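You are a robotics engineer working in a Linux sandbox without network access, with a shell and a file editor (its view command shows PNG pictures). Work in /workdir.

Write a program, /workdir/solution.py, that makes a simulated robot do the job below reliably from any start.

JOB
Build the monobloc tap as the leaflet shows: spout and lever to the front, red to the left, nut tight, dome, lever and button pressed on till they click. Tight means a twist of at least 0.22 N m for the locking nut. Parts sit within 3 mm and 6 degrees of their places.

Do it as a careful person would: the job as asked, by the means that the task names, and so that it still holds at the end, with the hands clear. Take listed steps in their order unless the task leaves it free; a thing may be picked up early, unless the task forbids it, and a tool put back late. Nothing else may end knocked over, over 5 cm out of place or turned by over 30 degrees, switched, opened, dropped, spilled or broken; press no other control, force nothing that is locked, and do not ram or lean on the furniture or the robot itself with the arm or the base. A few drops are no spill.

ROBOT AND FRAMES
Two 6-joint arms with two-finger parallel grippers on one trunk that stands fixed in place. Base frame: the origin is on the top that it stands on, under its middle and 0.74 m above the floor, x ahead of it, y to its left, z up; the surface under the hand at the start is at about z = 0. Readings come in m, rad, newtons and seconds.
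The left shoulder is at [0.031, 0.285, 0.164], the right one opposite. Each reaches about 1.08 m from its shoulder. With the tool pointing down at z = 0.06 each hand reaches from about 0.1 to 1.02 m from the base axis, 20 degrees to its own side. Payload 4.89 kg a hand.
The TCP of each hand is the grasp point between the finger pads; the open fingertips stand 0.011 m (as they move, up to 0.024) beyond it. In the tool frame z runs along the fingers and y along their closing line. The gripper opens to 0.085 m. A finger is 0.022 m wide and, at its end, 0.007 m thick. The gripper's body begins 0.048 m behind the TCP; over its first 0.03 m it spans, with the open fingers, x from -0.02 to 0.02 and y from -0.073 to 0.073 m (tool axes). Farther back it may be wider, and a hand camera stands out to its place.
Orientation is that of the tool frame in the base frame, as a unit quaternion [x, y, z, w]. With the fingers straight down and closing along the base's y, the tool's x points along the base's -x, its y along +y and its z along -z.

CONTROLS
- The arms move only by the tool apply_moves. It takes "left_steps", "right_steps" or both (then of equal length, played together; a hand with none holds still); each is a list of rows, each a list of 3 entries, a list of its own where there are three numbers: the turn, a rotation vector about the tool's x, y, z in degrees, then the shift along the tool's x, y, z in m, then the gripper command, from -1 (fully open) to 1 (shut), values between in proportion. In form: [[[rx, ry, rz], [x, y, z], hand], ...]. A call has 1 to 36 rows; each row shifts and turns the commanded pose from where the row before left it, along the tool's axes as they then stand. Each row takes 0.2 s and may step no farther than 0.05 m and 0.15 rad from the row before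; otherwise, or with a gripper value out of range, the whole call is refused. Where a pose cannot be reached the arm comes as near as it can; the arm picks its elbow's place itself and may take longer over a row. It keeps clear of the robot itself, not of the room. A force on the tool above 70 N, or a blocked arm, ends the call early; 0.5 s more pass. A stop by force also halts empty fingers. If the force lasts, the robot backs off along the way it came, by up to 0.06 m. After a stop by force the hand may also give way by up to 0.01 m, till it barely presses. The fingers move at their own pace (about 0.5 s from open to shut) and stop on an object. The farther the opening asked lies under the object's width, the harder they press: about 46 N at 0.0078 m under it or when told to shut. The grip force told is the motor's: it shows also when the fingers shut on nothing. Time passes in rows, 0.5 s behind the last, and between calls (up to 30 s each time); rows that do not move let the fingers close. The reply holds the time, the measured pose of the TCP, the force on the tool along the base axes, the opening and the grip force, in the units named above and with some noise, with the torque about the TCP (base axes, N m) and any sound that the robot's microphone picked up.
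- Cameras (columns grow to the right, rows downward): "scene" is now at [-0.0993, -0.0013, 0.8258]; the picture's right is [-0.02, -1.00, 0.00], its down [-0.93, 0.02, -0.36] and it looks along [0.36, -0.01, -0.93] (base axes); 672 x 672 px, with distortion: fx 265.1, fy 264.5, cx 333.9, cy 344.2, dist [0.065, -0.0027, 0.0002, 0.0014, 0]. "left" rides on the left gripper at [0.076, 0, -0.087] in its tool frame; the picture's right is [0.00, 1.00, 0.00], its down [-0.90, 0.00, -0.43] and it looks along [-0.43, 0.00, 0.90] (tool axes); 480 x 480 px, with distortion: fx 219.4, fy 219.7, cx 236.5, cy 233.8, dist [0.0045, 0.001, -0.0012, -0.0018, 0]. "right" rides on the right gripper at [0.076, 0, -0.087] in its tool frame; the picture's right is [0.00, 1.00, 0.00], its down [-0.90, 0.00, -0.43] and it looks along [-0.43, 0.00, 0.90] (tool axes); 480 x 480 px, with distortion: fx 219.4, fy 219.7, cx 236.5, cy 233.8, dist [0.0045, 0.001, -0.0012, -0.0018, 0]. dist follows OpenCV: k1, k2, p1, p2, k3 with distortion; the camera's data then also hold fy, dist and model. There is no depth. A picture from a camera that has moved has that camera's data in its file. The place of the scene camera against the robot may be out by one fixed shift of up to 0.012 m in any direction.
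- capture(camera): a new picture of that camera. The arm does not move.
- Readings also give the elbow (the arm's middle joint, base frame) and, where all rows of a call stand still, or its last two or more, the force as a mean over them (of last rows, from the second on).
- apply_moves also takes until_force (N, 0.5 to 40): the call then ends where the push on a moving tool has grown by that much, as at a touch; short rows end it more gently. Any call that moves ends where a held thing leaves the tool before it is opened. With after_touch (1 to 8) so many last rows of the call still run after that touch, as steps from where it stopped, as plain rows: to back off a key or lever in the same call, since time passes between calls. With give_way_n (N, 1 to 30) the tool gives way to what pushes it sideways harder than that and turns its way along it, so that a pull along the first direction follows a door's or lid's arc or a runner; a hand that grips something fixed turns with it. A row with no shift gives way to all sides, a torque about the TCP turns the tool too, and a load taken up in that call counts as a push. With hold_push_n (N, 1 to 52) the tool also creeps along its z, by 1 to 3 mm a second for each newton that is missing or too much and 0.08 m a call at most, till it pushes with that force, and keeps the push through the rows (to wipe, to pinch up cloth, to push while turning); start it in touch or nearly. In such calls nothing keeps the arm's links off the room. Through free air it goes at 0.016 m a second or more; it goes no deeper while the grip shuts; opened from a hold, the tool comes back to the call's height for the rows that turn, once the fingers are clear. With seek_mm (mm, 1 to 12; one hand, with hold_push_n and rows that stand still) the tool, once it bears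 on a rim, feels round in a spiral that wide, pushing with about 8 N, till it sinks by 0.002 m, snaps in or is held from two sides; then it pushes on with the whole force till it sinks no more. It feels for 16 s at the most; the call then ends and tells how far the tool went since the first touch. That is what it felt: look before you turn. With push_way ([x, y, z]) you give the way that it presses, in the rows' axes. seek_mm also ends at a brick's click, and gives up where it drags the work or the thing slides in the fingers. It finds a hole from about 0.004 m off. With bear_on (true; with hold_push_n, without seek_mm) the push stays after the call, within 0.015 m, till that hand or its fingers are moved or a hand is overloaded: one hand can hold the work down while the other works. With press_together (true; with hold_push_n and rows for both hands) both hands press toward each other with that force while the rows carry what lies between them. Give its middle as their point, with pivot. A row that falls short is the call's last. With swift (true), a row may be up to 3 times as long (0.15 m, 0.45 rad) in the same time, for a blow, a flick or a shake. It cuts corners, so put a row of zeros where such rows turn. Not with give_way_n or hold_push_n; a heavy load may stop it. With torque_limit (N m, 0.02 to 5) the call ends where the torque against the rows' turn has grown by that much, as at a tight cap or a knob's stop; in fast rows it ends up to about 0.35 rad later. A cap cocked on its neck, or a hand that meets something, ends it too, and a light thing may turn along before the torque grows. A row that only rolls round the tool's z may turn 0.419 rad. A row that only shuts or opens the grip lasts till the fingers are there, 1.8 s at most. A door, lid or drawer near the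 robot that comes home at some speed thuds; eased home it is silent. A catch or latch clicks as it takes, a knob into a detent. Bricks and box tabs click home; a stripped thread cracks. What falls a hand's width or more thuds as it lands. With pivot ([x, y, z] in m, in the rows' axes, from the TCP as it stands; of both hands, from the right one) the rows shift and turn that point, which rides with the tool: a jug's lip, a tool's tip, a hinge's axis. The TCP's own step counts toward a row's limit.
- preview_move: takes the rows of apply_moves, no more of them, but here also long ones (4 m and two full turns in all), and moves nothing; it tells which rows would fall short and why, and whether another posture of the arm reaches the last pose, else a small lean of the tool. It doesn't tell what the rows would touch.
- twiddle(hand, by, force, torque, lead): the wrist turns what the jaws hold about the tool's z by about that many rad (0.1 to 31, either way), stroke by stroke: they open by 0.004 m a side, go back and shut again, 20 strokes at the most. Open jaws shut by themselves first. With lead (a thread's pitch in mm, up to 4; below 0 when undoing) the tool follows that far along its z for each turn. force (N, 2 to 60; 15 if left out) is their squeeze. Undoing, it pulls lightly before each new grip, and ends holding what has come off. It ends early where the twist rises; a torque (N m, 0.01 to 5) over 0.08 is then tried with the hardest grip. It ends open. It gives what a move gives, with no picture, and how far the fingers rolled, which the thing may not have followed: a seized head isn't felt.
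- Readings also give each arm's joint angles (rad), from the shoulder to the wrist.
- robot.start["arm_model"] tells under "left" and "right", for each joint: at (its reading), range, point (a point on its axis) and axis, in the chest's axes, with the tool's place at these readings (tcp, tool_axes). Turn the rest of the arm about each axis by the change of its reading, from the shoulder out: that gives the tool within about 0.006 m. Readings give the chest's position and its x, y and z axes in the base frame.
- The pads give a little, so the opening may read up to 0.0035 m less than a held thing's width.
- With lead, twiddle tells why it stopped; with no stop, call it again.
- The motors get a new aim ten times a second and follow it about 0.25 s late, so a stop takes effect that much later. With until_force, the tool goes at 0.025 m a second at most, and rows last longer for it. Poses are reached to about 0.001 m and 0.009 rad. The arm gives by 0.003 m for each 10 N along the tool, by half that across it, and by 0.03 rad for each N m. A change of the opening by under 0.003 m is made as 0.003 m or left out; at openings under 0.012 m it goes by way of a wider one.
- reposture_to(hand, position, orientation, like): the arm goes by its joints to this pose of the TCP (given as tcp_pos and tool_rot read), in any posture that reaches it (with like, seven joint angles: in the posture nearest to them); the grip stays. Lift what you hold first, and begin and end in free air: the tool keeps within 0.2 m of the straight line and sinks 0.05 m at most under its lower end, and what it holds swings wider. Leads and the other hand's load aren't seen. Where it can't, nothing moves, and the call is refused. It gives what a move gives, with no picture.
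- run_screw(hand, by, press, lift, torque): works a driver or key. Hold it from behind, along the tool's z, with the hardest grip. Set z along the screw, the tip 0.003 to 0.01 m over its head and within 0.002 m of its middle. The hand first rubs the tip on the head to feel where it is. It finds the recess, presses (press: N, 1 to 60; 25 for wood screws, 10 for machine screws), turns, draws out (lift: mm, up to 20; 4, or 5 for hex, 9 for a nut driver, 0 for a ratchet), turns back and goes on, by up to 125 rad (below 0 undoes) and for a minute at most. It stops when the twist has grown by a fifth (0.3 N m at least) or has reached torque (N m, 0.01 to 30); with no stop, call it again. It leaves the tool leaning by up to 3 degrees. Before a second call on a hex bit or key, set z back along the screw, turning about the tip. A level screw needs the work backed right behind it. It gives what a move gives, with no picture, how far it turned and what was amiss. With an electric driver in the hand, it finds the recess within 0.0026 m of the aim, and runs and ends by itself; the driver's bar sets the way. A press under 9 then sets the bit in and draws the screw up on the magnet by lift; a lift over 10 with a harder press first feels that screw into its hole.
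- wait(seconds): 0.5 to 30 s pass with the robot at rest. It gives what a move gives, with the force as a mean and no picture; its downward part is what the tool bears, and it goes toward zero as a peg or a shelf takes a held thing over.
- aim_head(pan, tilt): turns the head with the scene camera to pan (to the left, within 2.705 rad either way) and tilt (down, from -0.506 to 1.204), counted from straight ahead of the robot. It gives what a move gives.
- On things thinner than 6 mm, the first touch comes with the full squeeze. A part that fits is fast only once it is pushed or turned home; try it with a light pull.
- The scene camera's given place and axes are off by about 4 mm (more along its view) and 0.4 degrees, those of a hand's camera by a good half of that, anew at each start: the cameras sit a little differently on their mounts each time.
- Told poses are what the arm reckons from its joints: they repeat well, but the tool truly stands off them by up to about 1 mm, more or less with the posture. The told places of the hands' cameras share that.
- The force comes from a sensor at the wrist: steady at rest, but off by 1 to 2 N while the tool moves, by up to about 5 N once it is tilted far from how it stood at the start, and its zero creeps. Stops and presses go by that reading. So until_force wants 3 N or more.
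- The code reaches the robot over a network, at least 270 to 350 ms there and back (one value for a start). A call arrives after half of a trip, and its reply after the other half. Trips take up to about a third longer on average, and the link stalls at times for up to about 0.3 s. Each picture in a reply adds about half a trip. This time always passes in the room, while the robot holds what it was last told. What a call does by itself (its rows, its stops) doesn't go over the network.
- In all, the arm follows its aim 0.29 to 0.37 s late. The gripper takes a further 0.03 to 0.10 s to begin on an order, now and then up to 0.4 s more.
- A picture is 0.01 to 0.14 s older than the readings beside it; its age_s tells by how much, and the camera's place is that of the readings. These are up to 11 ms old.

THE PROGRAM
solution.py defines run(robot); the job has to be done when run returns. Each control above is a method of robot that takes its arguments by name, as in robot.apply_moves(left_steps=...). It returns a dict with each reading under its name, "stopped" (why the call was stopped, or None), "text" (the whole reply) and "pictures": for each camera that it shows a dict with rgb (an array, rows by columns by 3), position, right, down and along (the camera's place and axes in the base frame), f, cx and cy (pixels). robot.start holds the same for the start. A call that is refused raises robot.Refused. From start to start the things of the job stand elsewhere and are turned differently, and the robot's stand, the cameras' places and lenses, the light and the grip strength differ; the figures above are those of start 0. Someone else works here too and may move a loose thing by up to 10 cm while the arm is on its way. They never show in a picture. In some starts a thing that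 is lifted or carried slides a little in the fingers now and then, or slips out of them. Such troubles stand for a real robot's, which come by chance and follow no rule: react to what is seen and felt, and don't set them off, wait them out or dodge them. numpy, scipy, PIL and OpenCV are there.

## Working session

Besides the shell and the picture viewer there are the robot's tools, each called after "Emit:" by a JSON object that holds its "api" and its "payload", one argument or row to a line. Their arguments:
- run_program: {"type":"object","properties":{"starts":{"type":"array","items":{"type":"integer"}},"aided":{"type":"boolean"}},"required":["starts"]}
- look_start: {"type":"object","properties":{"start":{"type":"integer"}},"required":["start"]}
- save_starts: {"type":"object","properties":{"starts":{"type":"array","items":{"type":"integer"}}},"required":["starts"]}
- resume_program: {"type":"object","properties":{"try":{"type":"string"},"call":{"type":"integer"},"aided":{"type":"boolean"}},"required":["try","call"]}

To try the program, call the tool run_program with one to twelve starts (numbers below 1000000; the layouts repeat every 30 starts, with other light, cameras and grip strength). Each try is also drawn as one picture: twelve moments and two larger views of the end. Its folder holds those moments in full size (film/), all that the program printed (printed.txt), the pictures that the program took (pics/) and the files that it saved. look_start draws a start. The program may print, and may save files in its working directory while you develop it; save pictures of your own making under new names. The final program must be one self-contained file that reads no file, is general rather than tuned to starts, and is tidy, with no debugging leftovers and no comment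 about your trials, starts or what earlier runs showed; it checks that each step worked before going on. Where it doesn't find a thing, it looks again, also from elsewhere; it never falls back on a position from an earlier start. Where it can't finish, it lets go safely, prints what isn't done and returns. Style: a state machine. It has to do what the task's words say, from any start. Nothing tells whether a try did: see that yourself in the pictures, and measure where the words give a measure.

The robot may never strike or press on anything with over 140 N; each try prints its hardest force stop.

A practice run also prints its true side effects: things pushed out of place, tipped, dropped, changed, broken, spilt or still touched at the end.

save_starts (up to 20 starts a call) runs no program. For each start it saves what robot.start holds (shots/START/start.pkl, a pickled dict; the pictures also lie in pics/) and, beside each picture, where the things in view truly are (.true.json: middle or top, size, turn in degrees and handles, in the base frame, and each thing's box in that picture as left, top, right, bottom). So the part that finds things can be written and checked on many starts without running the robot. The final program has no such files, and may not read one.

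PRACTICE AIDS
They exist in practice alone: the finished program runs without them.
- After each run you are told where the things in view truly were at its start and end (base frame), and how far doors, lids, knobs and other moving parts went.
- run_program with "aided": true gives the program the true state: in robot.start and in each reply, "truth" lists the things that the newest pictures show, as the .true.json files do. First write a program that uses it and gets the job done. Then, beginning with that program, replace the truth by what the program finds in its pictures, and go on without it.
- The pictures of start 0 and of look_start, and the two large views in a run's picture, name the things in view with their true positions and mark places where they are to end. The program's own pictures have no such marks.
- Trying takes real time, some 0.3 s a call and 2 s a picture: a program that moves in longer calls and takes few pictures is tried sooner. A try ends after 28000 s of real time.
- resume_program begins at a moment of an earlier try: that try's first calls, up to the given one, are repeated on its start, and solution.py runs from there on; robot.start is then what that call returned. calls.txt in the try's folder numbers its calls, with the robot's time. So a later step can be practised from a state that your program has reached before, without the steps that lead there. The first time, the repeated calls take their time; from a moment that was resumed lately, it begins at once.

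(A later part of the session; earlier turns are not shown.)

View /workdir/runs/002_start1/pics/000_scene.png

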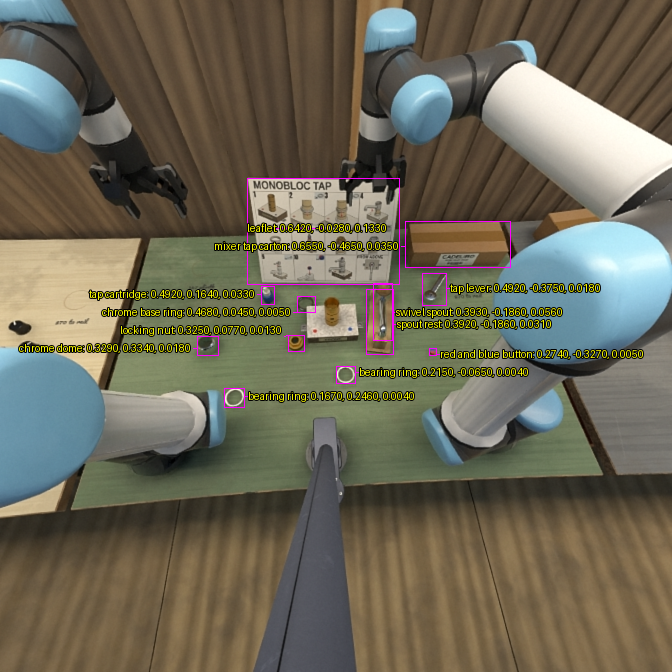

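```bash
cd /workdir; python3 -c "
import json,glob
import collections
D=collections.defaultdict(list)
for s in range(40):
    seen={}
    for c in ['scene','left','right']:
        for t in json.load(open(f'shots/{s}/pics/000_{c}.true.json'))['things']:
            seen[(t['name'],tuple(t['centre']))]=t
    for k,t in seen.items(): D[t['name']].append((s,t))
for n,l in D.items():
    print(n,len(l))
    for s,t in l:
        if s<30 or n=='tap cartridge': print('  ',s,t['centre'],t['size'],t['yaw'],t['tilt'],{k:v for k,v in t.items() if k not in('name','centre','size','yaw','tilt','box','foot_top_z')})
" | head -420
```

```text
chrome base ring 39
   0 [0.322, 0.32, 0.005] [0.057, 0.057, 0.01] 58.0 0 {}
   1 [0.468, 0.045, 0.005] [0.057, 0.057, 0.01] 41.0 0 {}
   2 [0.282, -0.044, 0.005] [0.057, 0.057, 0.01] 94.0 0 {}
   3 [0.362, 0.127, 0.005] [0.057, 0.057, 0.01] -136.0 0 {}
   4 [0.266, -0.038, 0.005] [0.057, 0.057, 0.01] 51.0 0 {}
   5 [0.332, 0.186, 0.005] [0.057, 0.057, 0.01] -4.0 0 {}
   6 [0.487, -0.154, 0.005] [0.057, 0.057, 0.01] 52.0 0 {}
   7 [0.217, 0.024, 0.005] [0.057, 0.057, 0.01] -8.0 0 {}
   8 [0.204, -0.081, 0.005] [0.057, 0.057, 0.01] -179.0 0 {}
   9 [0.255, 0.16, 0.005] [0.057, 0.057, 0.01] 79.0 0 {}
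   10 [0.282, 0.087, 0.005] [0.057, 0.057, 0.01] -151.0 0 {}
   11 [0.271, 0.116, 0.005] [0.057, 0.057, 0.01] -101.0 0 {}
   13 [0.533, 0.352, 0.005] [0.057, 0.057, 0.01] -27.0 0 {}
   14 [0.195, 0.005, 0.005] [0.057, 0.057, 0.01] -102.0 0 {}
   15 [0.25, 0.318, 0.005] [0.057, 0.057, 0.01] 100.0 0 {}
   16 [0.343, 0.158, 0.005] [0.057, 0.057, 0.01] -114.0 0 {}
   17 [0.192, 0.084, 0.005] [0.057, 0.057, 0.01] -126.0 0 {}
   18 [0.272, -0.161, 0.005] [0.057, 0.057, 0.01] 1.0 0 {}
   19 [0.212, -0.053, 0.005] [0.057, 0.057, 0.01] 65.0 0 {}
   20 [0.491, -0.057, 0.005] [0.057, 0.057, 0.01] -85.0 0 {}
   21 [0.121, 0.231, 0.005] [0.057, 0.057, 0.01] 31.0 0 {}
   22 [0.296, 0.121, 0.005] [0.057, 0.057, 0.01] -2.0 0 {}
   23 [0.403, -0.044, 0.005] [0.057, 0.057, 0.01] 68.0 0 {}
   24 [0.227, 0.077, 0.005] [0.057, 0.057, 0.01] 19.0 0 {}
   25 [0.094, -0.131, 0.005] [0.057, 0.057, 0.01] -8.0 0 {}
   26 [0.061, 0.176, 0.005] [0.057, 0.057, 0.01] -151.0 0 {}
   27 [0.157, -0.096, 0.005] [0.057, 0.057, 0.01] 1.0 0 {}
   28 [0.267, 0.151, 0.005] [0.057, 0.057, 0.01] -80.0 0 {}
   29 [0.286, -0.029, 0.005] [0.057, 0.057, 0.01] -113.0 0 {}
bearing ring 78
   0 [0.137, 0.09, 0.004] [0.051, 0.051, 0.008] 45.0 0 {}
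   0 [0.165, 0.187, 0.004] [0.051, 0.051, 0.008] -154.0 0 {}
   1 [0.215, -0.065, 0.004] [0.051, 0.051, 0.008] 100.0 0 {}
   1 [0.167, 0.246, 0.004] [0.051, 0.051, 0.008] 146.0 0 {}
   2 [0.1, 0.147, 0.004] [0.051, 0.051, 0.008] -34.0 0 {}
   2 [0.247, 0.204, 0.004] [0.051, 0.051, 0.008] -96.0 0 {}
   3 [0.407, 0.277, 0.004] [0.051, 0.051, 0.008] -154.0 0 {}
   3 [0.189, -0.026, 0.004] [0.051, 0.051, 0.008] -168.0 0 {}
   4 [0.449, 0.251, 0.004] [0.051, 0.051, 0.008] 47.0 0 {}
   5 [0.52, 0.217, 0.004] [0.051, 0.051, 0.008] -161.0 0 {}
   5 [0.177, 0.057, 0.004] [0.051, 0.051, 0.008] 174.0 0 {}
   6 [0.215, -0.198, 0.004] [0.051, 0.051, 0.008] 57.0 0 {}
   6 [0.307, 0.288, 0.004] [0.051, 0.051, 0.008] -32.0 0 {}
   7 [0.482, -0.003, 0.004] [0.051, 0.051, 0.008] -163.0 0 {}
   7 [0.451, 0.271, 0.004] [0.051, 0.051, 0.008] -17.0 0 {}
   8 [0.251, 0.112, 0.004] [0.051, 0.051, 0.008] 93.0 0 {}
   8 [0.506, 0.131, 0.004] [0.051, 0.051, 0.008] 99.0 0 {}
   9 [0.215, 0.027, 0.004] [0.051, 0.051, 0.008] 95.0 0 {}
   9 [0.232, 0.275, 0.004] [0.051, 0.051, 0.008] -176.0 0 {}
   10 [0.243, 0.525, 0.004] [0.051, 0.051, 0.008] 129.0 0 {}
   10 [0.476, 0.249, 0.004] [0.051, 0.051, 0.008] -128.0 0 {}
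   11 [0.187, 0.19, 0.004] [0.051, 0.051, 0.008] -20.0 0 {}
   11 [0.225, 0.305, 0.004] [0.051, 0.051, 0.008] 14.0 0 {}
   12 [0.082, -0.099, 0.004] [0.051, 0.051, 0.008] -146.0 0 {}
   12 [0.365, 0.129, 0.004] [0.051, 0.051, 0.008] 33.0 0 {}
   13 [0.323, 0.104, 0.004] [0.051, 0.051, 0.008] -148.0 0 {}
   13 [0.179, 0.299, 0.004] [0.051, 0.051, 0.008] -167.0 0 {}
   14 [0.326, 0.165, 0.004] [0.051, 0.051, 0.008] 175.0 0 {}
   14 [0.233, 0.242, 0.004] [0.051, 0.051, 0.008] -6.0 0 {}
   15 [0.191, -0.069, 0.004] [0.051, 0.051, 0.008] -11.0 0 {}
   15 [0.212, 0.151, 0.004] [0.051, 0.051, 0.008] 141.0 0 {}
   16 [0.179, -0.006, 0.004] [0.051, 0.051, 0.008] 117.0 0 {}
   16 [0.235, 0.295, 0.004] [0.051, 0.051, 0.008] -70.0 0 {}
   17 [0.182, 0.344, 0.004] [0.051, 0.051, 0.008] -15.0 0 {}
   17 [0.39, 0.275, 0.004] [0.051, 0.051, 0.008] 55.0 0 {}
   18 [0.299, -0.072, 0.004] [0.051, 0.051, 0.008] -166.0 0 {}
   18 [0.251, 0.299, 0.004] [0.051, 0.051, 0.008] 62.0 0 {}
   19 [0.228, 0.37, 0.004] [0.051, 0.051, 0.008] 150.0 0 {}
   19 [0.281, 0.103, 0.004] [0.051, 0.051, 0.008] -19.0 0 {}
   20 [0.417, 0.14, 0.004] [0.051, 0.051, 0.008] -168.0 0 {}
   20 [0.493, 0.05, 0.004] [0.051, 0.051, 0.008] -101.0 0 {}
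   21 [0.174, -0.085, 0.004] [0.051, 0.051, 0.008] -76.0 0 {}
   21 [0.143, 0.023, 0.004] [0.051, 0.051, 0.008] -157.0 0 {}
   22 [0.178, 0.107, 0.004] [0.051, 0.051, 0.008] 130.0 0 {}
   22 [0.333, 0.234, 0.004] [0.051, 0.051, 0.008] -159.0 0 {}
   23 [0.394, 0.06, 0.004] [0.051, 0.051, 0.008] 0.0 0 {}
   23 [0.247, 0.181, 0.004] [0.051, 0.051, 0.008] 71.0 0 {}
   24 [0.117, -0.163, 0.004] [0.051, 0.051, 0.008] 87.0 0 {}
   24 [0.182, 0.168, 0.004] [0.051, 0.051, 0.008] 74.0 0 {}
   25 [0.424, 0.375, 0.004] [0.051, 0.051, 0.008] 156.0 0 {}
   25 [0.122, 0.1, 0.004] [0.051, 0.051, 0.008] -9.0 0 {}
   26 [0.413, 0.006, 0.004] [0.051, 0.051, 0.008] -68.0 0 {}
   26 [0.448, 0.09, 0.004] [0.051, 0.051, 0.008] -162.0 0 {}
   27 [0.458, 0.047, 0.004] [0.051, 0.051, 0.008] -3.0 0 {}
   27 [0.135, 0.276, 0.004] [0.051, 0.051, 0.008] 60.0 0 {}
   28 [0.576, 0.363, 0.004] [0.051, 0.051, 0.008] -41.0 0 {}
   28 [0.537, 0.234, 0.004] [0.051, 0.051, 0.008] -160.0 0 {}
   29 [0.482, 0.047, 0.004] [0.051, 0.051, 0.008] 59.0 0 {}
   29 [0.28, 0.306, 0.004] [0.051, 0.051, 0.008] 69.0 0 {}
swivel spout 40
   0 [0.33, -0.343, 0.056] [0.051, 0.204, 0.093] -90.0 0 {}
   1 [0.393, -0.186, 0.056] [0.051, 0.204, 0.093] -100.0 0 {}
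   2 [0.363, -0.212, 0.056] [0.051, 0.204, 0.093] -66.0 0 {}
   3 [0.333, -0.191, 0.028] [0.051, 0.204, 0.093] 27.0 19 {}
   4 [0.375, -0.178, 0.056] [0.051, 0.204, 0.093] -73.0 0 {}
   5 [0.4, -0.241, 0.028] [0.051, 0.204, 0.093] -49.0 19 {}
   6 [0.419, -0.341, 0.056] [0.051, 0.204, 0.093] -88.0 0 {}
   7 [0.366, -0.127, 0.056] [0.051, 0.204, 0.093] -81.0 0 {}
   8 [0.433, -0.277, 0.056] [0.051, 0.204, 0.093] -93.0 0 {}
   9 [0.426, -0.184, 0.033] [0.051, 0.204, 0.093] 141.0 22 {}
   10 [0.334, -0.091, 0.056] [0.051, 0.204, 0.093] -91.0 0 {}
   11 [0.248, -0.232, 0.056] [0.051, 0.204, 0.093] -113.0 0 {}
   12 [0.26, -0.2, 0.056] [0.051, 0.204, 0.093] -101.0 0 {}
   13 [0.426, -0.206, 0.056] [0.051, 0.204, 0.093] -63.0 0 {}
   14 [0.323, -0.187, 0.056] [0.051, 0.204, 0.093] -100.0 0 {}
   15 [0.274, -0.247, 0.056] [0.051, 0.204, 0.093] -129.0 0 {}
   16 [0.319, -0.248, 0.056] [0.051, 0.204, 0.093] -112.0 0 {}
   17 [0.359, -0.229, 0.056] [0.051, 0.204, 0.093] -98.0 0 {}
   18 [0.354, -0.306, 0.056] [0.051, 0.204, 0.093] -79.0 0 {}
   19 [0.386, -0.184, 0.056] [0.051, 0.204, 0.093] -89.0 0 {}
   20 [0.37, -0.25, 0.056] [0.051, 0.204, 0.093] -90.0 0 {}
   21 [0.285, -0.198, 0.056] [0.051, 0.204, 0.093] -102.0 0 {}
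   22 [0.415, -0.243, 0.028] [0.051, 0.204, 0.093] -36.0 19 {}
   23 [0.262, -0.203, 0.056] [0.051, 0.204, 0.093] -110.0 0 {}
   24 [0.317, -0.227, 0.056] [0.051, 0.204, 0.093] -69.0 0 {}
   25 [0.283, -0.158, 0.056] [0.051, 0.204, 0.093] -81.0 0 {}
   26 [0.34, -0.247, 0.056] [0.051, 0.204, 0.093] -78.0 0 {}
   27 [0.346, -0.297, 0.056] [0.051, 0.204, 0.093] -111.0 0 {}
   28 [0.302, -0.181, 0.056] [0.051, 0.204, 0.093] -97.0 0 {}
   29 [0.416, -0.283, 0.056] [0.051, 0.204, 0.093] -73.0 0 {}
tap cartridge 40
   0 [0.208, -0.151, 0.033] [0.035, 0.035, 0.066] 4.0 0 {}
   1 [0.492, 0.164, 0.033] [0.035, 0.035, 0.066] 153.0 0 {}
   2 [0.533, 0.249, 0.033] [0.035, 0.035, 0.066] -82.0 0 {}
   3 [0.37, -0.018, 0.033] [0.035, 0.035, 0.066] -164.0 0 {}
   4 [0.255, 0.157, 0.033] [0.035, 0.035, 0.066] -153.0 0 {}
   5 [0.153, 0.178, 0.033] [0.035, 0.035, 0.066] 152.0 0 {}
   6 [0.302, -0.179, 0.033] [0.035, 0.035, 0.066] 68.0 0 {}
   7 [0.238, 0.242, 0.033] [0.035, 0.035, 0.066] -176.0 0 {}
   8 [0.429, 0.067, 0.033] [0.035, 0.035, 0.066] -31.0 0 {}
   9 [0.174, -0.063, 0.033] [0.035, 0.035, 0.066] -22.0 0 {}
   10 [0.186, 0.04, 0.033] [0.035, 0.035, 0.066] 7.0 0 {}
   11 [0.221, -0.047, 0.033] [0.035, 0.035, 0.066] -31.0 0 {}
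   12 [0.202, 0.0, 0.033] [0.035, 0.035, 0.066] -112.0 0 {}
   13 [0.497, -0.013, 0.033] [0.035, 0.035, 0.066] -27.0 0 {}
   14 [0.113, 0.241, 0.033] [0.035, 0.035, 0.066] 25.0 0 {}
   15 [0.106, -0.058, 0.033] [0.035, 0.035, 0.066] -96.0 0 {}
   16 [0.41, -0.072, 0.033] [0.035, 0.035, 0.066] 9.0 0 {}
   17 [0.508, -0.048, 0.033] [0.035, 0.035, 0.066] -155.0 0 {}
   18 [0.222, 0.035, 0.033] [0.035, 0.035, 0.066] 42.0 0 {}
   19 [0.565, 0.363, 0.033] [0.035, 0.035, 0.066] 5.0 0 {}
   20 [0.296, 0.175, 0.033] [0.035, 0.035, 0.066] 48.0 0 {}
   21 [0.237, 0.199, 0.033] [0.035, 0.035, 0.066] 15.0 0 {}
   22 [0.464, 0.162, 0.033] [0.035, 0.035, 0.066] 30.0 0 {}
   23 [0.148, -0.003, 0.033] [0.035, 0.035, 0.066] -138.0 0 {}
   24 [0.335, 0.215, 0.033] [0.035, 0.035, 0.066] -104.0 0 {}
   25 [0.368, 0.071, 0.033] [0.035, 0.035, 0.066] 71.0 0 {}
   26 [0.173, 0.076, 0.033] [0.035, 0.035, 0.066] 68.0 0 {}
   27 [0.189, 0.147, 0.033] [0.035, 0.035, 0.066] -78.0 0 {}
   28 [0.427, 0.123, 0.033] [0.035, 0.035, 0.066] -153.0 0 {}
   29 [0.253, -0.256, 0.033] [0.035, 0.035, 0.066] -113.0 0 {}
   30 [0.208, -0.151, 0.033] [0.035, 0.035, 0.066] 4.0 0 {}
   31 [0.492, 0.164, 0.033] [0.035, 0.035, 0.066] 153.0 0 {}
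   32 [0.533, 0.249, 0.033] [0.035, 0.035, 0.066] -82.0 0 {}
   33 [0.37, -0.018, 0.033] [0.035, 0.035, 0.066] -164.0 0 {}
   34 [0.255, 0.157, 0.033] [0.035, 0.035, 0.066] -153.0 0 {}
   35 [0.153, 0.178, 0.033] [0.035, 0.035, 0.066] 152.0 0 {}
   36 [0.302, -0.179, 0.033] [0.035, 0.035, 0.066] 68.0 0 {}
   37 [0.238, 0.242, 0.033] [0.035, 0.035, 0.066] -176.0 0 {}
   38 [0.429, 0.067, 0.033] [0.035, 0.035, 0.066] -31.0 0 {}
   39 [0.174, -0.063, 0.033] [0.035, 0.035, 0.066] -22.0 0 {}
locking nut 40
   0 [0.338, 0.074, 0.013] [0.047, 0.047, 0.026] -61.0 0 {}
   1 [0.325, 0.077, 0.013] [0.047, 0.047, 0.026] -113.0 0 {}
   2 [0.332, 0.185, 0.013] [0.047, 0.047, 0.026] -21.0 0 {}
   3 [0.319, 0.269, 0.013] [0.047, 0.047, 0.026] -72.0 0 {}
   4 [0.396, 0.136, 0.013] [0.047, 0.047, 0.026] 16.0 0 {}
   5 [0.407, 0.246, 0.013] [0.047, 0.047, 0.026] -84.0 0 {}
   6 [0.375, 0.086, 0.013] [0.047, 0.047, 0.026] -124.0 0 {}
   7 [0.365, 0.328, 0.013] [0.047, 0.047, 0.026] -67.0 0 {}
   8 [0.447, 0.211, 0.013] [0.047, 0.047, 0.026] -94.0 0 {}
   9 [0.432, 0.173, 0.013] [0.047, 0.047, 0.026] 56.0 0 {}
   10 [0.379, 0.278, 0.013] [0.047, 0.047, 0.026] -127.0 0 {}
   11 [0.309, 0.198, 0.013] [0.047, 0.047, 0.026] -92.0 0 {}
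   12 [0.284, 0.105, 0.013] [0.047, 0.047, 0.026] -90.0 0 {}
   13 [0.485, 0.071, 0.013] [0.047, 0.047, 0.026] 7.0 0 {}
   14 [0.409, 0.122, 0.013] [0.047, 0.047, 0.026] -101.0 0 {}
   15 [0.354, 0.181, 0.013] [0.047, 0.047, 0.026] 126.0 0 {}
   16 [0.254, 0.091, 0.013] [0.047, 0.047, 0.026] 130.0 0 {}
   17 [0.472, 0.151, 0.013] [0.047, 0.047, 0.026] 40.0 0 {}
   18 [0.381, 0.081, 0.013] [0.047, 0.047, 0.026] 176.0 0 {}
   19 [0.337, 0.213, 0.013] [0.047, 0.047, 0.026] 9.0 0 {}
   20 [0.418, 0.249, 0.013] [0.047, 0.047, 0.026] -111.0 0 {}
   21 [0.324, 0.273, 0.013] [0.047, 0.047, 0.026] -84.0 0 {}
   22 [0.38, 0.119, 0.013] [0.047, 0.047, 0.026] -89.0 0 {}
   23 [0.35, 0.187, 0.013] [0.047, 0.047, 0.026] -124.0 0 {}
   24 [0.223, 0.281, 0.013] [0.047, 0.047, 0.026] -152.0 0 {}
   25 [0.182, 0.251, 0.013] [0.047, 0.047, 0.026] 72.0 0 {}
   26 [0.319, 0.206, 0.013] [0.047, 0.047, 0.026] -66.0 0 {}
   27 [0.333, 0.106, 0.013] [0.047, 0.047, 0.026] 103.0 0 {}
   28 [0.308, 0.279, 0.013] [0.047, 0.047, 0.026] 42.0 0 {}
   29 [0.297, 0.142, 0.013] [0.047, 0.047, 0.026] 54.0 0 {}
chrome dome 40
   0 [0.494, 0.193, 0.018] [0.053, 0.053, 0.035] -175.0 0 {}
   1 [0.329, 0.334, 0.018] [0.053, 0.053, 0.035] -108.0 0 {}
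   2 [0.489, 0.337, 0.018] [0.053, 0.053, 0.035] -46.0 0 {}
   3 [0.297, 0.39, 0.018] [0.053, 0.053, 0.035] 180.0 0 {}
   4 [0.447, 0.37, 0.018] [0.053, 0.053, 0.035] -132.0 0 {}
   5 [0.395, 0.349, 0.018] [0.053, 0.053, 0.035] 47.0 0 {}
   6 [0.57, 0.22, 0.018] [0.053, 0.053, 0.035] -43.0 0 {}
   7 [0.41, 0.448, 0.018] [0.053, 0.053, 0.035] 121.0 0 {}
   8 [0.336, 0.342, 0.018] [0.053, 0.053, 0.035] 165.0 0 {}
   9 [0.556, 0.303, 0.018] [0.053, 0.053, 0.035] 81.0 0 {}
   10 [0.514, 0.335, 0.018] [0.053, 0.053, 0.035] -93.0 0 {}
   11 [0.383, 0.329, 0.018] [0.053, 0.053, 0.035] 44.0 0 {}
   12 [0.276, 0.368, 0.018] [0.053, 0.053, 0.035] -113.0 0 {}
   13 [0.343, 0.2, 0.018] [0.053, 0.053, 0.035] -112.0 0 {}
   14 [0.39, 0.295, 0.018] [0.053, 0.053, 0.035] 121.0 0 {}
   15 [0.474, 0.282, 0.018] [0.053, 0.053, 0.035] 31.0 0 {}
   16 [0.429, 0.317, 0.018] [0.053, 0.053, 0.035] -35.0 0 {}
   17 [0.533, 0.312, 0.018] [0.053, 0.053, 0.035] -142.0 0 {}
   18 [0.359, 0.162, 0.018] [0.053, 0.053, 0.035] 80.0 0 {}
   19 [0.456, 0.181, 0.018] [0.053, 0.053, 0.035] -82.0 0 {}
   20 [0.322, 0.335, 0.018] [0.053, 0.053, 0.035] 76.0 0 {}
   21 [0.229, 0.344, 0.018] [0.053, 0.053, 0.035] -179.0 0 {}
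   22 [0.473, 0.281, 0.018] [0.053, 0.053, 0.035] 92.0 0 {}
   23 [0.251, 0.318, 0.018] [0.053, 0.053, 0.035] -36.0 0 {}
   24 [0.45, 0.32, 0.018] [0.053, 0.053, 0.035] -11.0 0 {}
   25 [0.319, 0.275, 0.018] [0.053, 0.053, 0.035] -115.0 0 {}
   26 [0.351, 0.391, 0.018] [0.053, 0.053, 0.035] 85.0 0 {}
   27 [0.36, 0.198, 0.018] [0.053, 0.053, 0.035] 125.0 0 {}
   28 [0.35, 0.447, 0.018] [0.053, 0.053, 0.035] -42.0 0 {}
   29 [0.486, 0.176, 0.018] [0.053, 0.053, 0.035] -130.0 0 {}
tap lever 40
   0 [0.457, -0.457, 0.018] [0.04, 0.113, 0.036] -66.0 0 {}
   1 [0.492, -0.375, 0.018] [0.04, 0.113, 0.036] 53.0 0 {}
   2 [0.416, -0.411, 0.018] [0.04, 0.113, 0.036] -44.0 0 {}
   3 [0.395, -0.344, 0.018] [0.04, 0.113, 0.036] -116.0 0 {}
   4 [0.257, -0.321, 0.018] [0.04, 0.113, 0.036] -106.0 0 {}
   5 [0.446, -0.409, 0.018] [0.04, 0.113, 0.036] -64.0 0 {}
   6 [0.488, -0.47, 0.018] [0.04, 0.113, 0.036] -43.0 0 {}
   7 [0.459, -0.347, 0.018] [0.04, 0.113, 0.036] -111.0 0 {}
   8 [0.445, -0.435, 0.018] [0.04, 0.113, 0.036] 12.0 0 {}
   9 [0.319, -0.388, 0.018] [0.04, 0.113, 0.036] -64.0 0 {}
   10 [0.405, -0.18, 0.018] [0.04, 0.113, 0.036] -97.0 0 {}
   11 [0.366, -0.382, 0.018] [0.04, 0.113, 0.036] -5.0 0 {}
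   12 [0.377, -0.338, 0.018] [0.04, 0.113, 0.036] 7.0 0 {}
   13 [0.467, -0.401, 0.018] [0.04, 0.113, 0.036] -74.0 0 {}
   14 [0.299, -0.39, 0.018] [0.04, 0.113, 0.036] -90.0 0 {}
   15 [0.331, -0.431, 0.018] [0.04, 0.113, 0.036] -74.0 0 {}
   16 [0.431, -0.405, 0.018] [0.04, 0.113, 0.036] 10.0 0 {}
   17 [0.397, -0.393, 0.018] [0.04, 0.113, 0.036] -101.0 0 {}
   18 [0.443, -0.486, 0.018] [0.04, 0.113, 0.036] 151.0 0 {}
   19 [0.401, -0.379, 0.018] [0.04, 0.113, 0.036] -105.0 0 {}
   20 [0.427, -0.406, 0.018] [0.04, 0.113, 0.036] -14.0 0 {}
   21 [0.335, -0.349, 0.018] [0.04, 0.113, 0.036] 88.0 0 {}
   22 [0.28, -0.387, 0.018] [0.04, 0.113, 0.036] -79.0 0 {}
   23 [0.314, -0.388, 0.018] [0.04, 0.113, 0.036] 64.0 0 {}
   24 [0.349, -0.42, 0.018] [0.04, 0.113, 0.036] -82.0 0 {}
   25 [0.402, -0.285, 0.018] [0.04, 0.113, 0.036] 74.0 0 {}
   26 [0.439, -0.442, 0.018] [0.04, 0.113, 0.036] 56.0 0 {}
   27 [0.525, -0.472, 0.018] [0.04, 0.113, 0.036] -24.0 0 {}
   28 [0.417, -0.305, 0.018] [0.04, 0.113, 0.036] 33.0 0 {}
   29 [0.475, -0.45, 0.018] [0.04, 0.113, 0.036] -124.0 0 {}
red and blue button 40
   0 [0.174, -0.374, 0.005] [0.018, 0.018, 0.009] -59.0 0 {}
   1 [0.274, -0.327, 0.005] [0.018, 0.018, 0.009] -3.0 0 {}
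   2 [0.198, -0.281, 0.005] [0.018, 0.018, 0.009] -106.0 0 {}
   3 [0.113, -0.168, 0.005] [0.018, 0.018, 0.009] 2.0 0 {}
   4 [0.397, -0.342, 0.005] [0.018, 0.018, 0.009] 26.0 0 {}
   5 [0.512, -0.324, 0.005] [0.018, 0.018, 0.009] 72.0 0 {}
   6 [0.259, -0.33, 0.005] [0.018, 0.018, 0.009] -74.0 0 {}
   7 [0.28, -0.259, 0.005] [0.018, 0.018, 0.009] -120.0 0 {}
   8 [0.244, -0.274, 0.005] [0.018, 0.018, 0.009] 122.0 0 {}
   9 [0.283, -0.293, 0.005] [0.018, 0.018, 0.009] -174.0 0 {}
   10 [0.443, -0.259, 0.005] [0.018, 0.018, 0.009] -173.0 0 {}
   11 [0.256, -0.346, 0.005] [0.018, 0.018, 0.009] -116.0 0 {}
   12 [0.26, -0.335, 0.005] [0.018, 0.018, 0.009] -108.0 0 {}
   13 [0.238, -0.323, 0.005] [0.018, 0.018, 0.009] -124.0 0 {}
   14 [0.304, -0.322, 0.005] [0.018, 0.018, 0.009] -92.0 0 {}
   15 [0.252, -0.366, 0.005] [0.018, 0.018, 0.009] -54.0 0 {}
   16 [0.296, -0.382, 0.005] [0.018, 0.018, 0.009] -88.0 0 {}
   17 [0.298, -0.335, 0.005] [0.018, 0.018, 0.009] -95.0 0 {}
   18 [0.211, -0.438, 0.005] [0.018, 0.018, 0.009] 101.0 0 {}
   19 [0.171, -0.246, 0.005] [0.018, 0.018, 0.009] -24.0 0 {}
   20 [0.32, -0.349, 0.005] [0.018, 0.018, 0.009] -85.0 0 {}
   21 [0.194, -0.332, 0.005] [0.018, 0.018, 0.009] -28.0 0 {}
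   22 [0.233, -0.222, 0.005] [0.018, 0.018, 0.009] -125.0 0 {}
   23 [0.151, -0.315, 0.005] [0.018, 0.018, 0.009] -96.0 0 {}
   24 [0.25, -0.362, 0.005] [0.018, 0.018, 0.009] -121.0 0 {}
   25 [0.172, -0.295, 0.005] [0.018, 0.018, 0.009] -159.0 0 {}
   26 [0.2, -0.34, 0.005] [0.018, 0.018, 0.009] -9.0 0 {}
   27 [0.268, -0.448, 0.005] [0.018, 0.018, 0.009] 150.0 0 {}
   28 [0.309, -0.335, 0.005] [0.018, 0.018, 0.009] -79.0 0 {}
   29 [0.243, -0.376, 0.005] [0.018, 0.018, 0.009] -27.0 0 {}
leaflet 40
   0 [0.599, -0.102, 0.133] [0.42, 0.193, 0.265] -82.0 0 {}
   1 [0.642, -0.028, 0.133] [0.42, 0.193, 0.265] -94.0 0 {}
   2 [0.629, -0.053, 0.133] [0.42, 0.193, 0.265] -95.0 0 {}
   3 [0.564, 0.015, 0.133] [0.42, 0.193, 0.265] -90.0 0 {}
   4 [0.664, -0.035, 0.133] [0.42, 0.193, 0.265] -90.0 0 {}
   5 [0.664, -0.035, 0.133] [0.42, 0.193, 0.265] -90.0 0 {}
   6 [0.664, -0.177, 0.133] [0.42, 0.193, 0.265] -90.0 0 {}
   7 [0.654, 0.011, 0.133] [0.42, 0.193, 0.265] -90.0 0 {}
   8 [0.665, -0.061, 0.133] [0.42, 0.193, 0.265] -90.0 0 {}
   9 [0.656, -0.043, 0.133] [0.42, 0.193, 0.265] -90.0 0 {}
   10 [0.658, 0.031, 0.133] [0.42, 0.193, 0.265] -88.0 0 {}
   11 [0.585, -0.063, 0.133] [0.42, 0.193, 0.265] -99.0 0 {}
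   12 [0.555, 0.009, 0.133] [0.42, 0.193, 0.265] -91.0 0 {}
   13 [0.664, -0.035, 0.133] [0.42, 0.193, 0.265] -90.0 0 {}
   14 [0.572, -0.003, 0.133] [0.42, 0.193, 0.265] -89.0 0 {}
   15 [0.522, -0.112, 0.133] [0.42, 0.193, 0.265] -92.0 0 {}
   16 [0.582, -0.123, 0.133] [0.42, 0.193, 0.265] -89.0 0 {}
   17 [0.651, -0.08, 0.133] [0.42, 0.193, 0.265] -90.0 0 {}
   18 [0.607, -0.143, 0.133] [0.42, 0.193, 0.265] -84.0 0 {}
   19 [0.629, -0.058, 0.133] [0.42, 0.193, 0.265] -89.0 0 {}
   20 [0.664, -0.035, 0.133] [0.42, 0.193, 0.265] -90.0 0 {}
   21 [0.528, 0.016, 0.133] [0.42, 0.193, 0.265] -89.0 0 {}
   22 [0.664, -0.035, 0.133] [0.42, 0.193, 0.265] -90.0 0 {}
   23 [0.558, -0.055, 0.133] [0.42, 0.193, 0.265] -91.0 0 {}
   24 [0.564, -0.085, 0.133] [0.42, 0.193, 0.265] -90.0 0 {}
   25 [0.559, 0.004, 0.133] [0.42, 0.193, 0.265] -91.0 0 {}
   26 [0.599, -0.126, 0.133] [0.42, 0.193, 0.265] -89.0 0 {}
   27 [0.613, -0.174, 0.133] [0.42, 0.193, 0.265] -91.0 0 {}
   28 [0.639, -0.051, 0.133] [0.42, 0.193, 0.265] -96.0 0 {}
   29 [0.656, -0.152, 0.133] [0.42, 0.193, 0.265] -90.0 0 {}
spout rest 33
   1 [0.392, -0.186, 0.031] [0.072, 0.226, 0.061] -100.0 0 {}
   2 [0.363, -0.212, 0.031] [0.072, 0.226, 0.061] -66.0 0 {}
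   3 [0.313, -0.185, 0.031] [0.072, 0.226, 0.061] -90.0 0 {}
   4 [0.375, -0.178, 0.031] [0.072, 0.226, 0.061] -73.0 0 {}
   5 [0.395, -0.249, 0.031] [0.072, 0.226, 0.061] -89.0 0 {}
   6 [0.419, -0.341, 0.031] [0.072, 0.226, 0.061] -88.0 0 {}
   7 [0.366, -0.127, 0.031] [0.072, 0.226, 0.061] -81.0 0 {}
   8 [0.433, -0.277, 0.031] [0.072, 0.226, 0.061] -93.0 0 {}
   9 [0.418, -0.217, 0.031] [0.072, 0.226, 0.061] -85.0 0 {}
   10 [0.333, -0.091, 0.031] [0.072, 0.226, 0.061] -91.0 0 {}
   13 [0.425, -0.206, 0.031] [0.072, 0.226, 0.061] -63.0 0 {}
   14 [0.322, -0.186, 0.031] [0.072, 0.226, 0.061] -100.0 0 {}
   16 [0.319, -0.248, 0.031] [0.072, 0.226, 0.061] -112.0 0 {}
   17 [0.359, -0.229, 0.031] [0.072, 0.226, 0.061] -98.0 0 {}
   18 [0.353, -0.306, 0.031] [0.072, 0.226, 0.061] -79.0 0 {}
   19 [0.385, -0.184, 0.031] [0.072, 0.226, 0.061] -89.0 0 {}
   20 [0.37, -0.25, 0.031] [0.072, 0.226, 0.061] -90.0 0 {}
   22 [0.413, -0.236, 0.031] [0.072, 0.226, 0.061] -91.0 0 {}
   23 [0.262, -0.203, 0.031] [0.072, 0.226, 0.061] -110.0 0 {}
   24 [0.317, -0.227, 0.031] [0.072, 0.226, 0.061] -69.0 0 {}
   25 [0.282, -0.158, 0.031] [0.072, 0.226, 0.061] -81.0 0 {}
   27 [0.345, -0.297, 0.031] [0.072, 0.226, 0.061] -111.0 0 {}
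   28 [0.301, -0.181, 0.031] [0.072, 0.226, 0.061] -97.0 0 {}
   29 [0.416, -0.284, 0.031] [0.072, 0.226, 0.061] -73.0 0 {}
mixer tap carton 13
   1 [0.655, -0.465, 0.035] [0.3, 0.13, 0.07] -93.0 0 {}
   3 [0.555, -0.415, 0.035] [0.3, 0.13, 0.07] -93.0 0 {}
   6 [0.655, -0.565, 0.035] [0.3, 0.13, 0.07] -93.0 0 {}
   10 [0.655, -0.365, 0.035] [0.3, 0.13, 0.07] -93.0 0 {}
   14 [0.605, -0.465, 0.035] [0.3, 0.13, 0.07] -93.0 0 {}
   18 [0.655, -0.565, 0.035] [0.3, 0.13, 0.07] -93.0 0 {}
   19 [0.655, -0.465, 0.035] [0.3, 0.13, 0.07] -93.0 0 {}
   20 [0.655, -0.465, 0.035] [0.3, 0.13, 0.07] -93.0 0 {}
   23 [0.555, -0.465, 0.035] [0.3, 0.13, 0.07] -93.0 0 {}
   25 [0.555, -0.415, 0.035] [0.3, 0.13, 0.07] -93.0 0 {}
   29 [0.655, -0.565, 0.035] [0.3, 0.13, 0.07] -93.0 0 {}
```

```bash
cd /workdir; mkdir -p v; cat > mont.py <<'E'
import sys,cv2,numpy as np
def mont(imgs,cols,path,labels=None):
    h=max(i.shape[0] for i in imgs); w=max(i.shape[1] for i in imgs)
    rows=(len(imgs)+cols-1)//cols
    M=np.zeros((rows*h,cols*w,3),np.uint8)
    for k,i in enumerate(imgs):
        if i.ndim==2: i=cv2.cvtColor(i,cv2.COLOR_GRAY2BGR)
        i=i.copy()
        if labels: cv2.putText(i,str(labels[k]),(4,18),0,0.55,(0,255,255),2)
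        M[k//cols*h:k//cols*h+i.shape[0],k%cols*w:k%cols*w+i.shape[1]]=i
    cv2.imwrite(path,M)
E
python3 -c "
from mont import *
L=[3,5,9,22]
mont([cv2.resize(cv2.imread(f'shots/{s}/pics/000_right.png')[:300],None,fx=1.6,fy=1.6,interpolation=cv2.INTER_CUBIC) for s in L],2,'v/a.png',L)
L=list(range(0,12))
mont([cv2.resize(cv2.imread(f'shots/{s}/pics/000_scene.png')[150:480,110:560],None,fx=1.1,fy=1.1,interpolation=cv2.INTER_CUBIC) for s in L],3,'v/b.png',L)
"
```

```text
(no output)
```

View /workdir/v/a.png

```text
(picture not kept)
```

View /workdir/v/b.png

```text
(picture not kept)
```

```bash
cd /workdir; ls; cat > lib0.py <<'E'
import numpy as np, cv2, pickle
from scipy.spatial.transform import Rotation as Rot
DOWN=np.array([[-1.,0,0],[0,1,0],[0,0,-1]])
def Rz(a): return Rot.from_euler('z',a).as_matrix()
def Ry(a): return Rot.from_euler('y',a).as_matrix()
def Rx(a): return Rot.from_euler('x',a).as_matrix()
class Arm:
    def __init__(s,robot,side):
        s.r=robot; s.side=side; s.g=-1; s.upd(robot.start)
    def upd(s,o):
        s.o=o; s.p=np.array(o[s.side+'_tcp_pos']); s.R=Rot.from_quat(o[s.side+'_tool_rot']).as_matrix()
    def rows(s,p,R,step=0.04,astep=0.14):
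        rv=Rot.from_matrix(s.R.T@R).as_rotvec(); d=np.array(p)-s.p
        n=max(1,int(np.ceil(max(np.linalg.norm(d)/step,np.linalg.norm(rv)/astep))))
        Rc=s.R.copy(); rows=[]
        for i in range(n):
            rows.append([list(np.degrees(rv/n)),list(Rc.T@d/n),s.g]); Rc=Rc@Rot.from_rotvec(rv/n).as_matrix()
        return rows
    def go(s,p,R=None,step=0.04,**kw):
        R=s.R if R is None else R
        rows=s.rows(p,R,step)
        for i in range(0,len(rows),36):
            o=s.r.apply_moves(**{s.side+'_steps':rows[i:i+36]},**kw); s.upd(o)
            if o['stopped']: print('stopped',o['stopped']); break
        return o
    def cap(s):
        return s.r.capture(camera=s.side)['pictures'][s.side]
E
cat lib0.py > solution.py; cat >> solution.py <<'E'
def run(robot):
    a=Arm(robot,'right')
    tr={t['name']:t for t in robot.start['truth']} if isinstance(robot.start['truth'],list) else robot.start['truth']
    print(robot.start['truth'])
    L=np.array([0.664,-0.035,0.133])
    # camera looks along: tool tilted so camera looks 25 deg under horizontal
    R=Ry(-np.radians(42))@DOWN
    print(R)
    for (x,y,z) in [(0.42,-0.035,0.22),(0.52,0.06,0.22),(0.52,-0.13,0.22),(0.49,-0.13,0.15)]:
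        o=a.go([x,y,z],R); print(o['text']); print(list(o['pictures'].keys()))
        a.cap()
E
```

```text
mont.py
pics
runs
shots
start0
v
```

Emit:
{"api": "run_program", "payload": {
  "starts": [4],
  "aided": true
}}

```text
start 4: the program ran to its end; ended at 9 s after 8 calls; force stops 0; side effects: none; picture: runs/004_start4/film.png
truly, at the start (base frame, m): chrome base ring middle [0.266, -0.038, 0.005], turned 51.0 degrees; bearing ring middle [0.449, 0.251, 0.004], turned 47.0 degrees; swivel spout middle [0.375, -0.178, 0.056], turned -73.0 degrees; tap cartridge middle [0.255, 0.157, 0.033], turned -153.0 degrees; locking nut middle [0.396, 0.136, 0.013], turned 16.0 degrees; chrome dome middle [0.447, 0.37, 0.018], turned -132.0 degrees; tap lever middle [0.257, -0.321, 0.018], turned -106.0 degrees; red and blue button middle [0.397, -0.342, 0.005], turned 26.0 degrees; leaflet middle [0.664, -0.035, 0.133], turned -90.0 degrees; spout rest middle [0.375, -0.178, 0.031], turned -73.0 degrees
truly, at the end (base frame, m): chrome base ring middle [0.266, -0.038, 0.005], turned 51.0 degrees; bearing ring middle [0.449, 0.251, 0.004], turned 47.0 degrees; swivel spout middle [0.375, -0.178, 0.056], turned -73.0 degrees; tap cartridge middle [0.255, 0.157, 0.033], turned -153.0 degrees; locking nut middle [0.396, 0.136, 0.013], turned 16.0 degrees; chrome dome middle [0.447, 0.37, 0.018], turned -132.0 degrees; tap lever middle [0.257, -0.321, 0.018], turned -106.0 degrees; red and blue button middle [0.397, -0.342, 0.005], turned 26.0 degrees; spout rest middle [0.375, -0.178, 0.031], turned -73.0 degrees; leaflet middle [0.664, -0.035, 0.133], turned -90.0 degrees; mixer tap carton middle [0.655, -0.465, 0.035], turned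 -93.0 degrees
_tcp_pos: [0.4512, 0.3327, 0.3571]
left_tool_rot: [0.0, 1.0, 0.0, 0.001]
left_force: [0.3, -0.1, 0.2]
left_wrist_torque: [0.02, 0.05, 0.0]
left_gripper_width: 0.0852
left_grasp_force: 0.0
left_joint angles: [-0.122, -0.271, 0.0, 1.777, 1.506, 1.571, -0.122]
left_elbow: [-0.052, 0.3989, 0.5739]
right_tcp_pos: [0.5204, 0.0592, 0.2196]
right_tool_rot: [0.003, 0.934, -0.002, 0.358]
right_force: [-1.3, 2.0, -0.8]
right_wrist_torque: [-0.21, -0.27, -0.21]
right_gripper_width: 0.0852
right_grasp_force: 0.0
right_joint angles: [0.775, 0.337, 0.0, 1.829, 2.733, 2.061, 0.635]
right_elbow: [0.1549, -0.317, 0.5648]
right joints allow a turn about the tool's z of: [2.443, -3.665]
chest position: [-0.0001, 0.0001, 0.1639]
chest axes: [[1.0, 0.0001, 0.0], [-0.0001, 1.0, 0.0], [0.0, 0.0, 1.0]]
head pan, tilt: [-0.035, 1.103]
[]
time_s: 6.8
left_tcp_pos: [0.4512, 0.3324, 0.3571]
left_tool_rot: [0.0, 1.0, -0.001, 0.001]
left_force: [0.2, -0.2, 0.1]
left_wrist_torque: [0.01, 0.03, 0.0]
left_gripper_width: 0.0852
left_grasp_force: 0.1
left_joint angles: [-0.122, -0.271, 0.0, 1.777, 1.506, 1.569, -0.122]
left_elbow: [-0.052, 0.3989, 0.5739]
right_tcp_pos: [0.5208, -0.1298, 0.2198]
right_tool_rot: [-0.002, 0.932, 0.004, 0.362]
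right_force: [-0.9, 2.3, -0.8]
right_wrist_torque: [-0.24, -0.21, -0.23]
right_gripper_width: 0.0852
right_grasp_force: 0.1
right_joint angles: [0.44, 0.038, 0.0, 2.236, 2.969, 1.855, 0.333]
right_elbow: [0.0719, -0.407, 0.589]
right joints allow a turn about the tool's z of: [2.618, -3.316]
chest position: [-0.0001, 0.0001, 0.1639]
chest axes: [[1.0, -0.0001, 0.0], [0.0001, 1.0, 0.0], [0.0, 0.0, 1.0]]
head pan, tilt: [-0.035, 1.103]
[]
time_s: 8.6
left_tcp_pos: [0.4511, 0.3326, 0.3572]
left_tool_rot: [0.0, 1.0, 0.0, 0.001]
left_force: [0.2, 0.0, 0.3]
left_wrist_torque: [-0.01, 0.02, 0.0]
left_gripper_width: 0.0852
left_grasp_force: 0.0
left_joint angles: [-0.122, -0.271, 0.0, 1.777, 1.506, 1.569, -0.122]
left_elbow: [-0.052, 0.3989, 0.5739]
right_tcp_pos: [0.489, -0.1295, 0.1504]
right_tool_rot: [0.001, 0.934, -0.002, 0.357]
right_force: [-0.9, 2.3, -0.5]
right_wrist_torque: [-0.21, -0.21, -0.24]
right_gripper_width: 0.0852
right_grasp_force: 0.1
right_joint angles: [0.483, 0.145, 0.0, 2.361, 3.173, 1.892, 0.375]
right_elbow: [0.1109, -0.3851, 0.5849]
right joints allow a turn about the tool's z of: [2.618, -3.316]
chest position: [-0.0001, 0.0001, 0.1639]
chest axes: [[1.0, 0.0, 0.0], [0.0, 1.0, 0.0], [0.0, 0.0, 1.0]]
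head pan, tilt: [-0.035, 1.103]
[]
```

```bash
cd /workdir; ls -R runs/004_start4; head -c 1500 runs/004_start4/printed.txt; cat runs/004_start4/calls.txt; python3 -c "
from mont import *
import glob
F=sorted(glob.glob('runs/004_start4/pics/*right.png'))[1:]
mont([cv2.resize(cv2.imread(f)[::-1,::-1],None,fx=1.7,fy=1.7,interpolation=cv2.INTER_CUBIC) for f in F],2,'v/a.png',F)
"
```

```text
runs/004_start4:
calls.txt
film
film.png
pics
printed.txt
solution.py

runs/004_start4/film:
00_0s.png
01_0s.png
02_0s.png
03_7s.png
04_7s.png
05_7s.png
06_7s.png
07_7s.png
08_7s.png
09_9s.png
10_9s.png
11_9s.png

runs/004_start4/pics:
000_left.json
000_left.png
000_right.json
000_right.png
000_scene.json
000_scene.png
002_right.json
002_right.png
004_right.json
004_right.png
007_right.json
007_right.png
009_right.json
009_right.png
[{'name': 'chrome base ring', 'centre': [0.266, -0.038, 0.005], 'size': [0.057, 0.057, 0.01], 'yaw': 51.0, 'tilt': 0, 'foot_top_z': [0.0, 0.01]}, {'name': 'bearing ring', 'centre': [0.449, 0.251, 0.004], 'size': [0.051, 0.051, 0.008], 'yaw': 47.0, 'tilt': 0, 'foot_top_z': [0.0, 0.008]}, {'name': 'swivel spout', 'centre': [0.375, -0.178, 0.056], 'size': [0.051, 0.204, 0.093], 'yaw': -73.0, 'tilt': 0, 'foot_top_z': [0.009, 0.102]}, {'name': 'tap cartridge', 'centre': [0.255, 0.157, 0.033], 'size': [0.035, 0.035, 0.066], 'yaw': -153.0, 'tilt': 0, 'foot_top_z': [0.0, 0.066]}, {'name': 'locking nut', 'centre': [0.396, 0.136, 0.013], 'size': [0.047, 0.047, 0.026], 'yaw': 16.0, 'tilt': 0, 'foot_top_z': [0.0, 0.026]}, {'name': 'chrome dome', 'centre': [0.447, 0.37, 0.018], 'size': [0.053, 0.053, 0.035], 'yaw': -132.0, 'tilt': 0, 'foot_top_z': [0.0, 0.035]}, {'name': 'tap lever', 'centre': [0.257, -0.321, 0.018], 'size': [0.04, 0.113, 0.036], 'yaw': -106.0, 'tilt':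 0, 'foot_top_z': [0.0, 0.036]}, {'name': 'red and blue button', 'centre': [0.397, -0.342, 0.005], 'size': [0.018, 0.018, 0.009], 'yaw': 26.0, 'tilt': 0, 'foot_top_z': [0.0, 0.009]}, {'name': 'leaflet', 'centre': [0.664, -0.035, 0.133], 'size': [0.42, 0.193, 0.265], 'yaw': -90.0, 'tilt': 0, 'foot_top_z': [0.0, 0.265]}, {'name': 'spout rest', 'centre': [0.375, -0.178, 0.031], 'size': [0.072, 0.226, 0.061], 'yaw': -73.0, 'tilt': 0, 'foot_top_z': [0.0, 0.061]}]
[[-0.74314483  0.          0.66913061]
 [ 0.          1.          01 2.1 s apply_moves
2 2.5 s capture
3 4.4 s apply_moves
4 4.7 s capture
5 6.8 s apply_moves
6 7.1 s capture
7 8.6 s apply_moves
8 8.9 s capture
```

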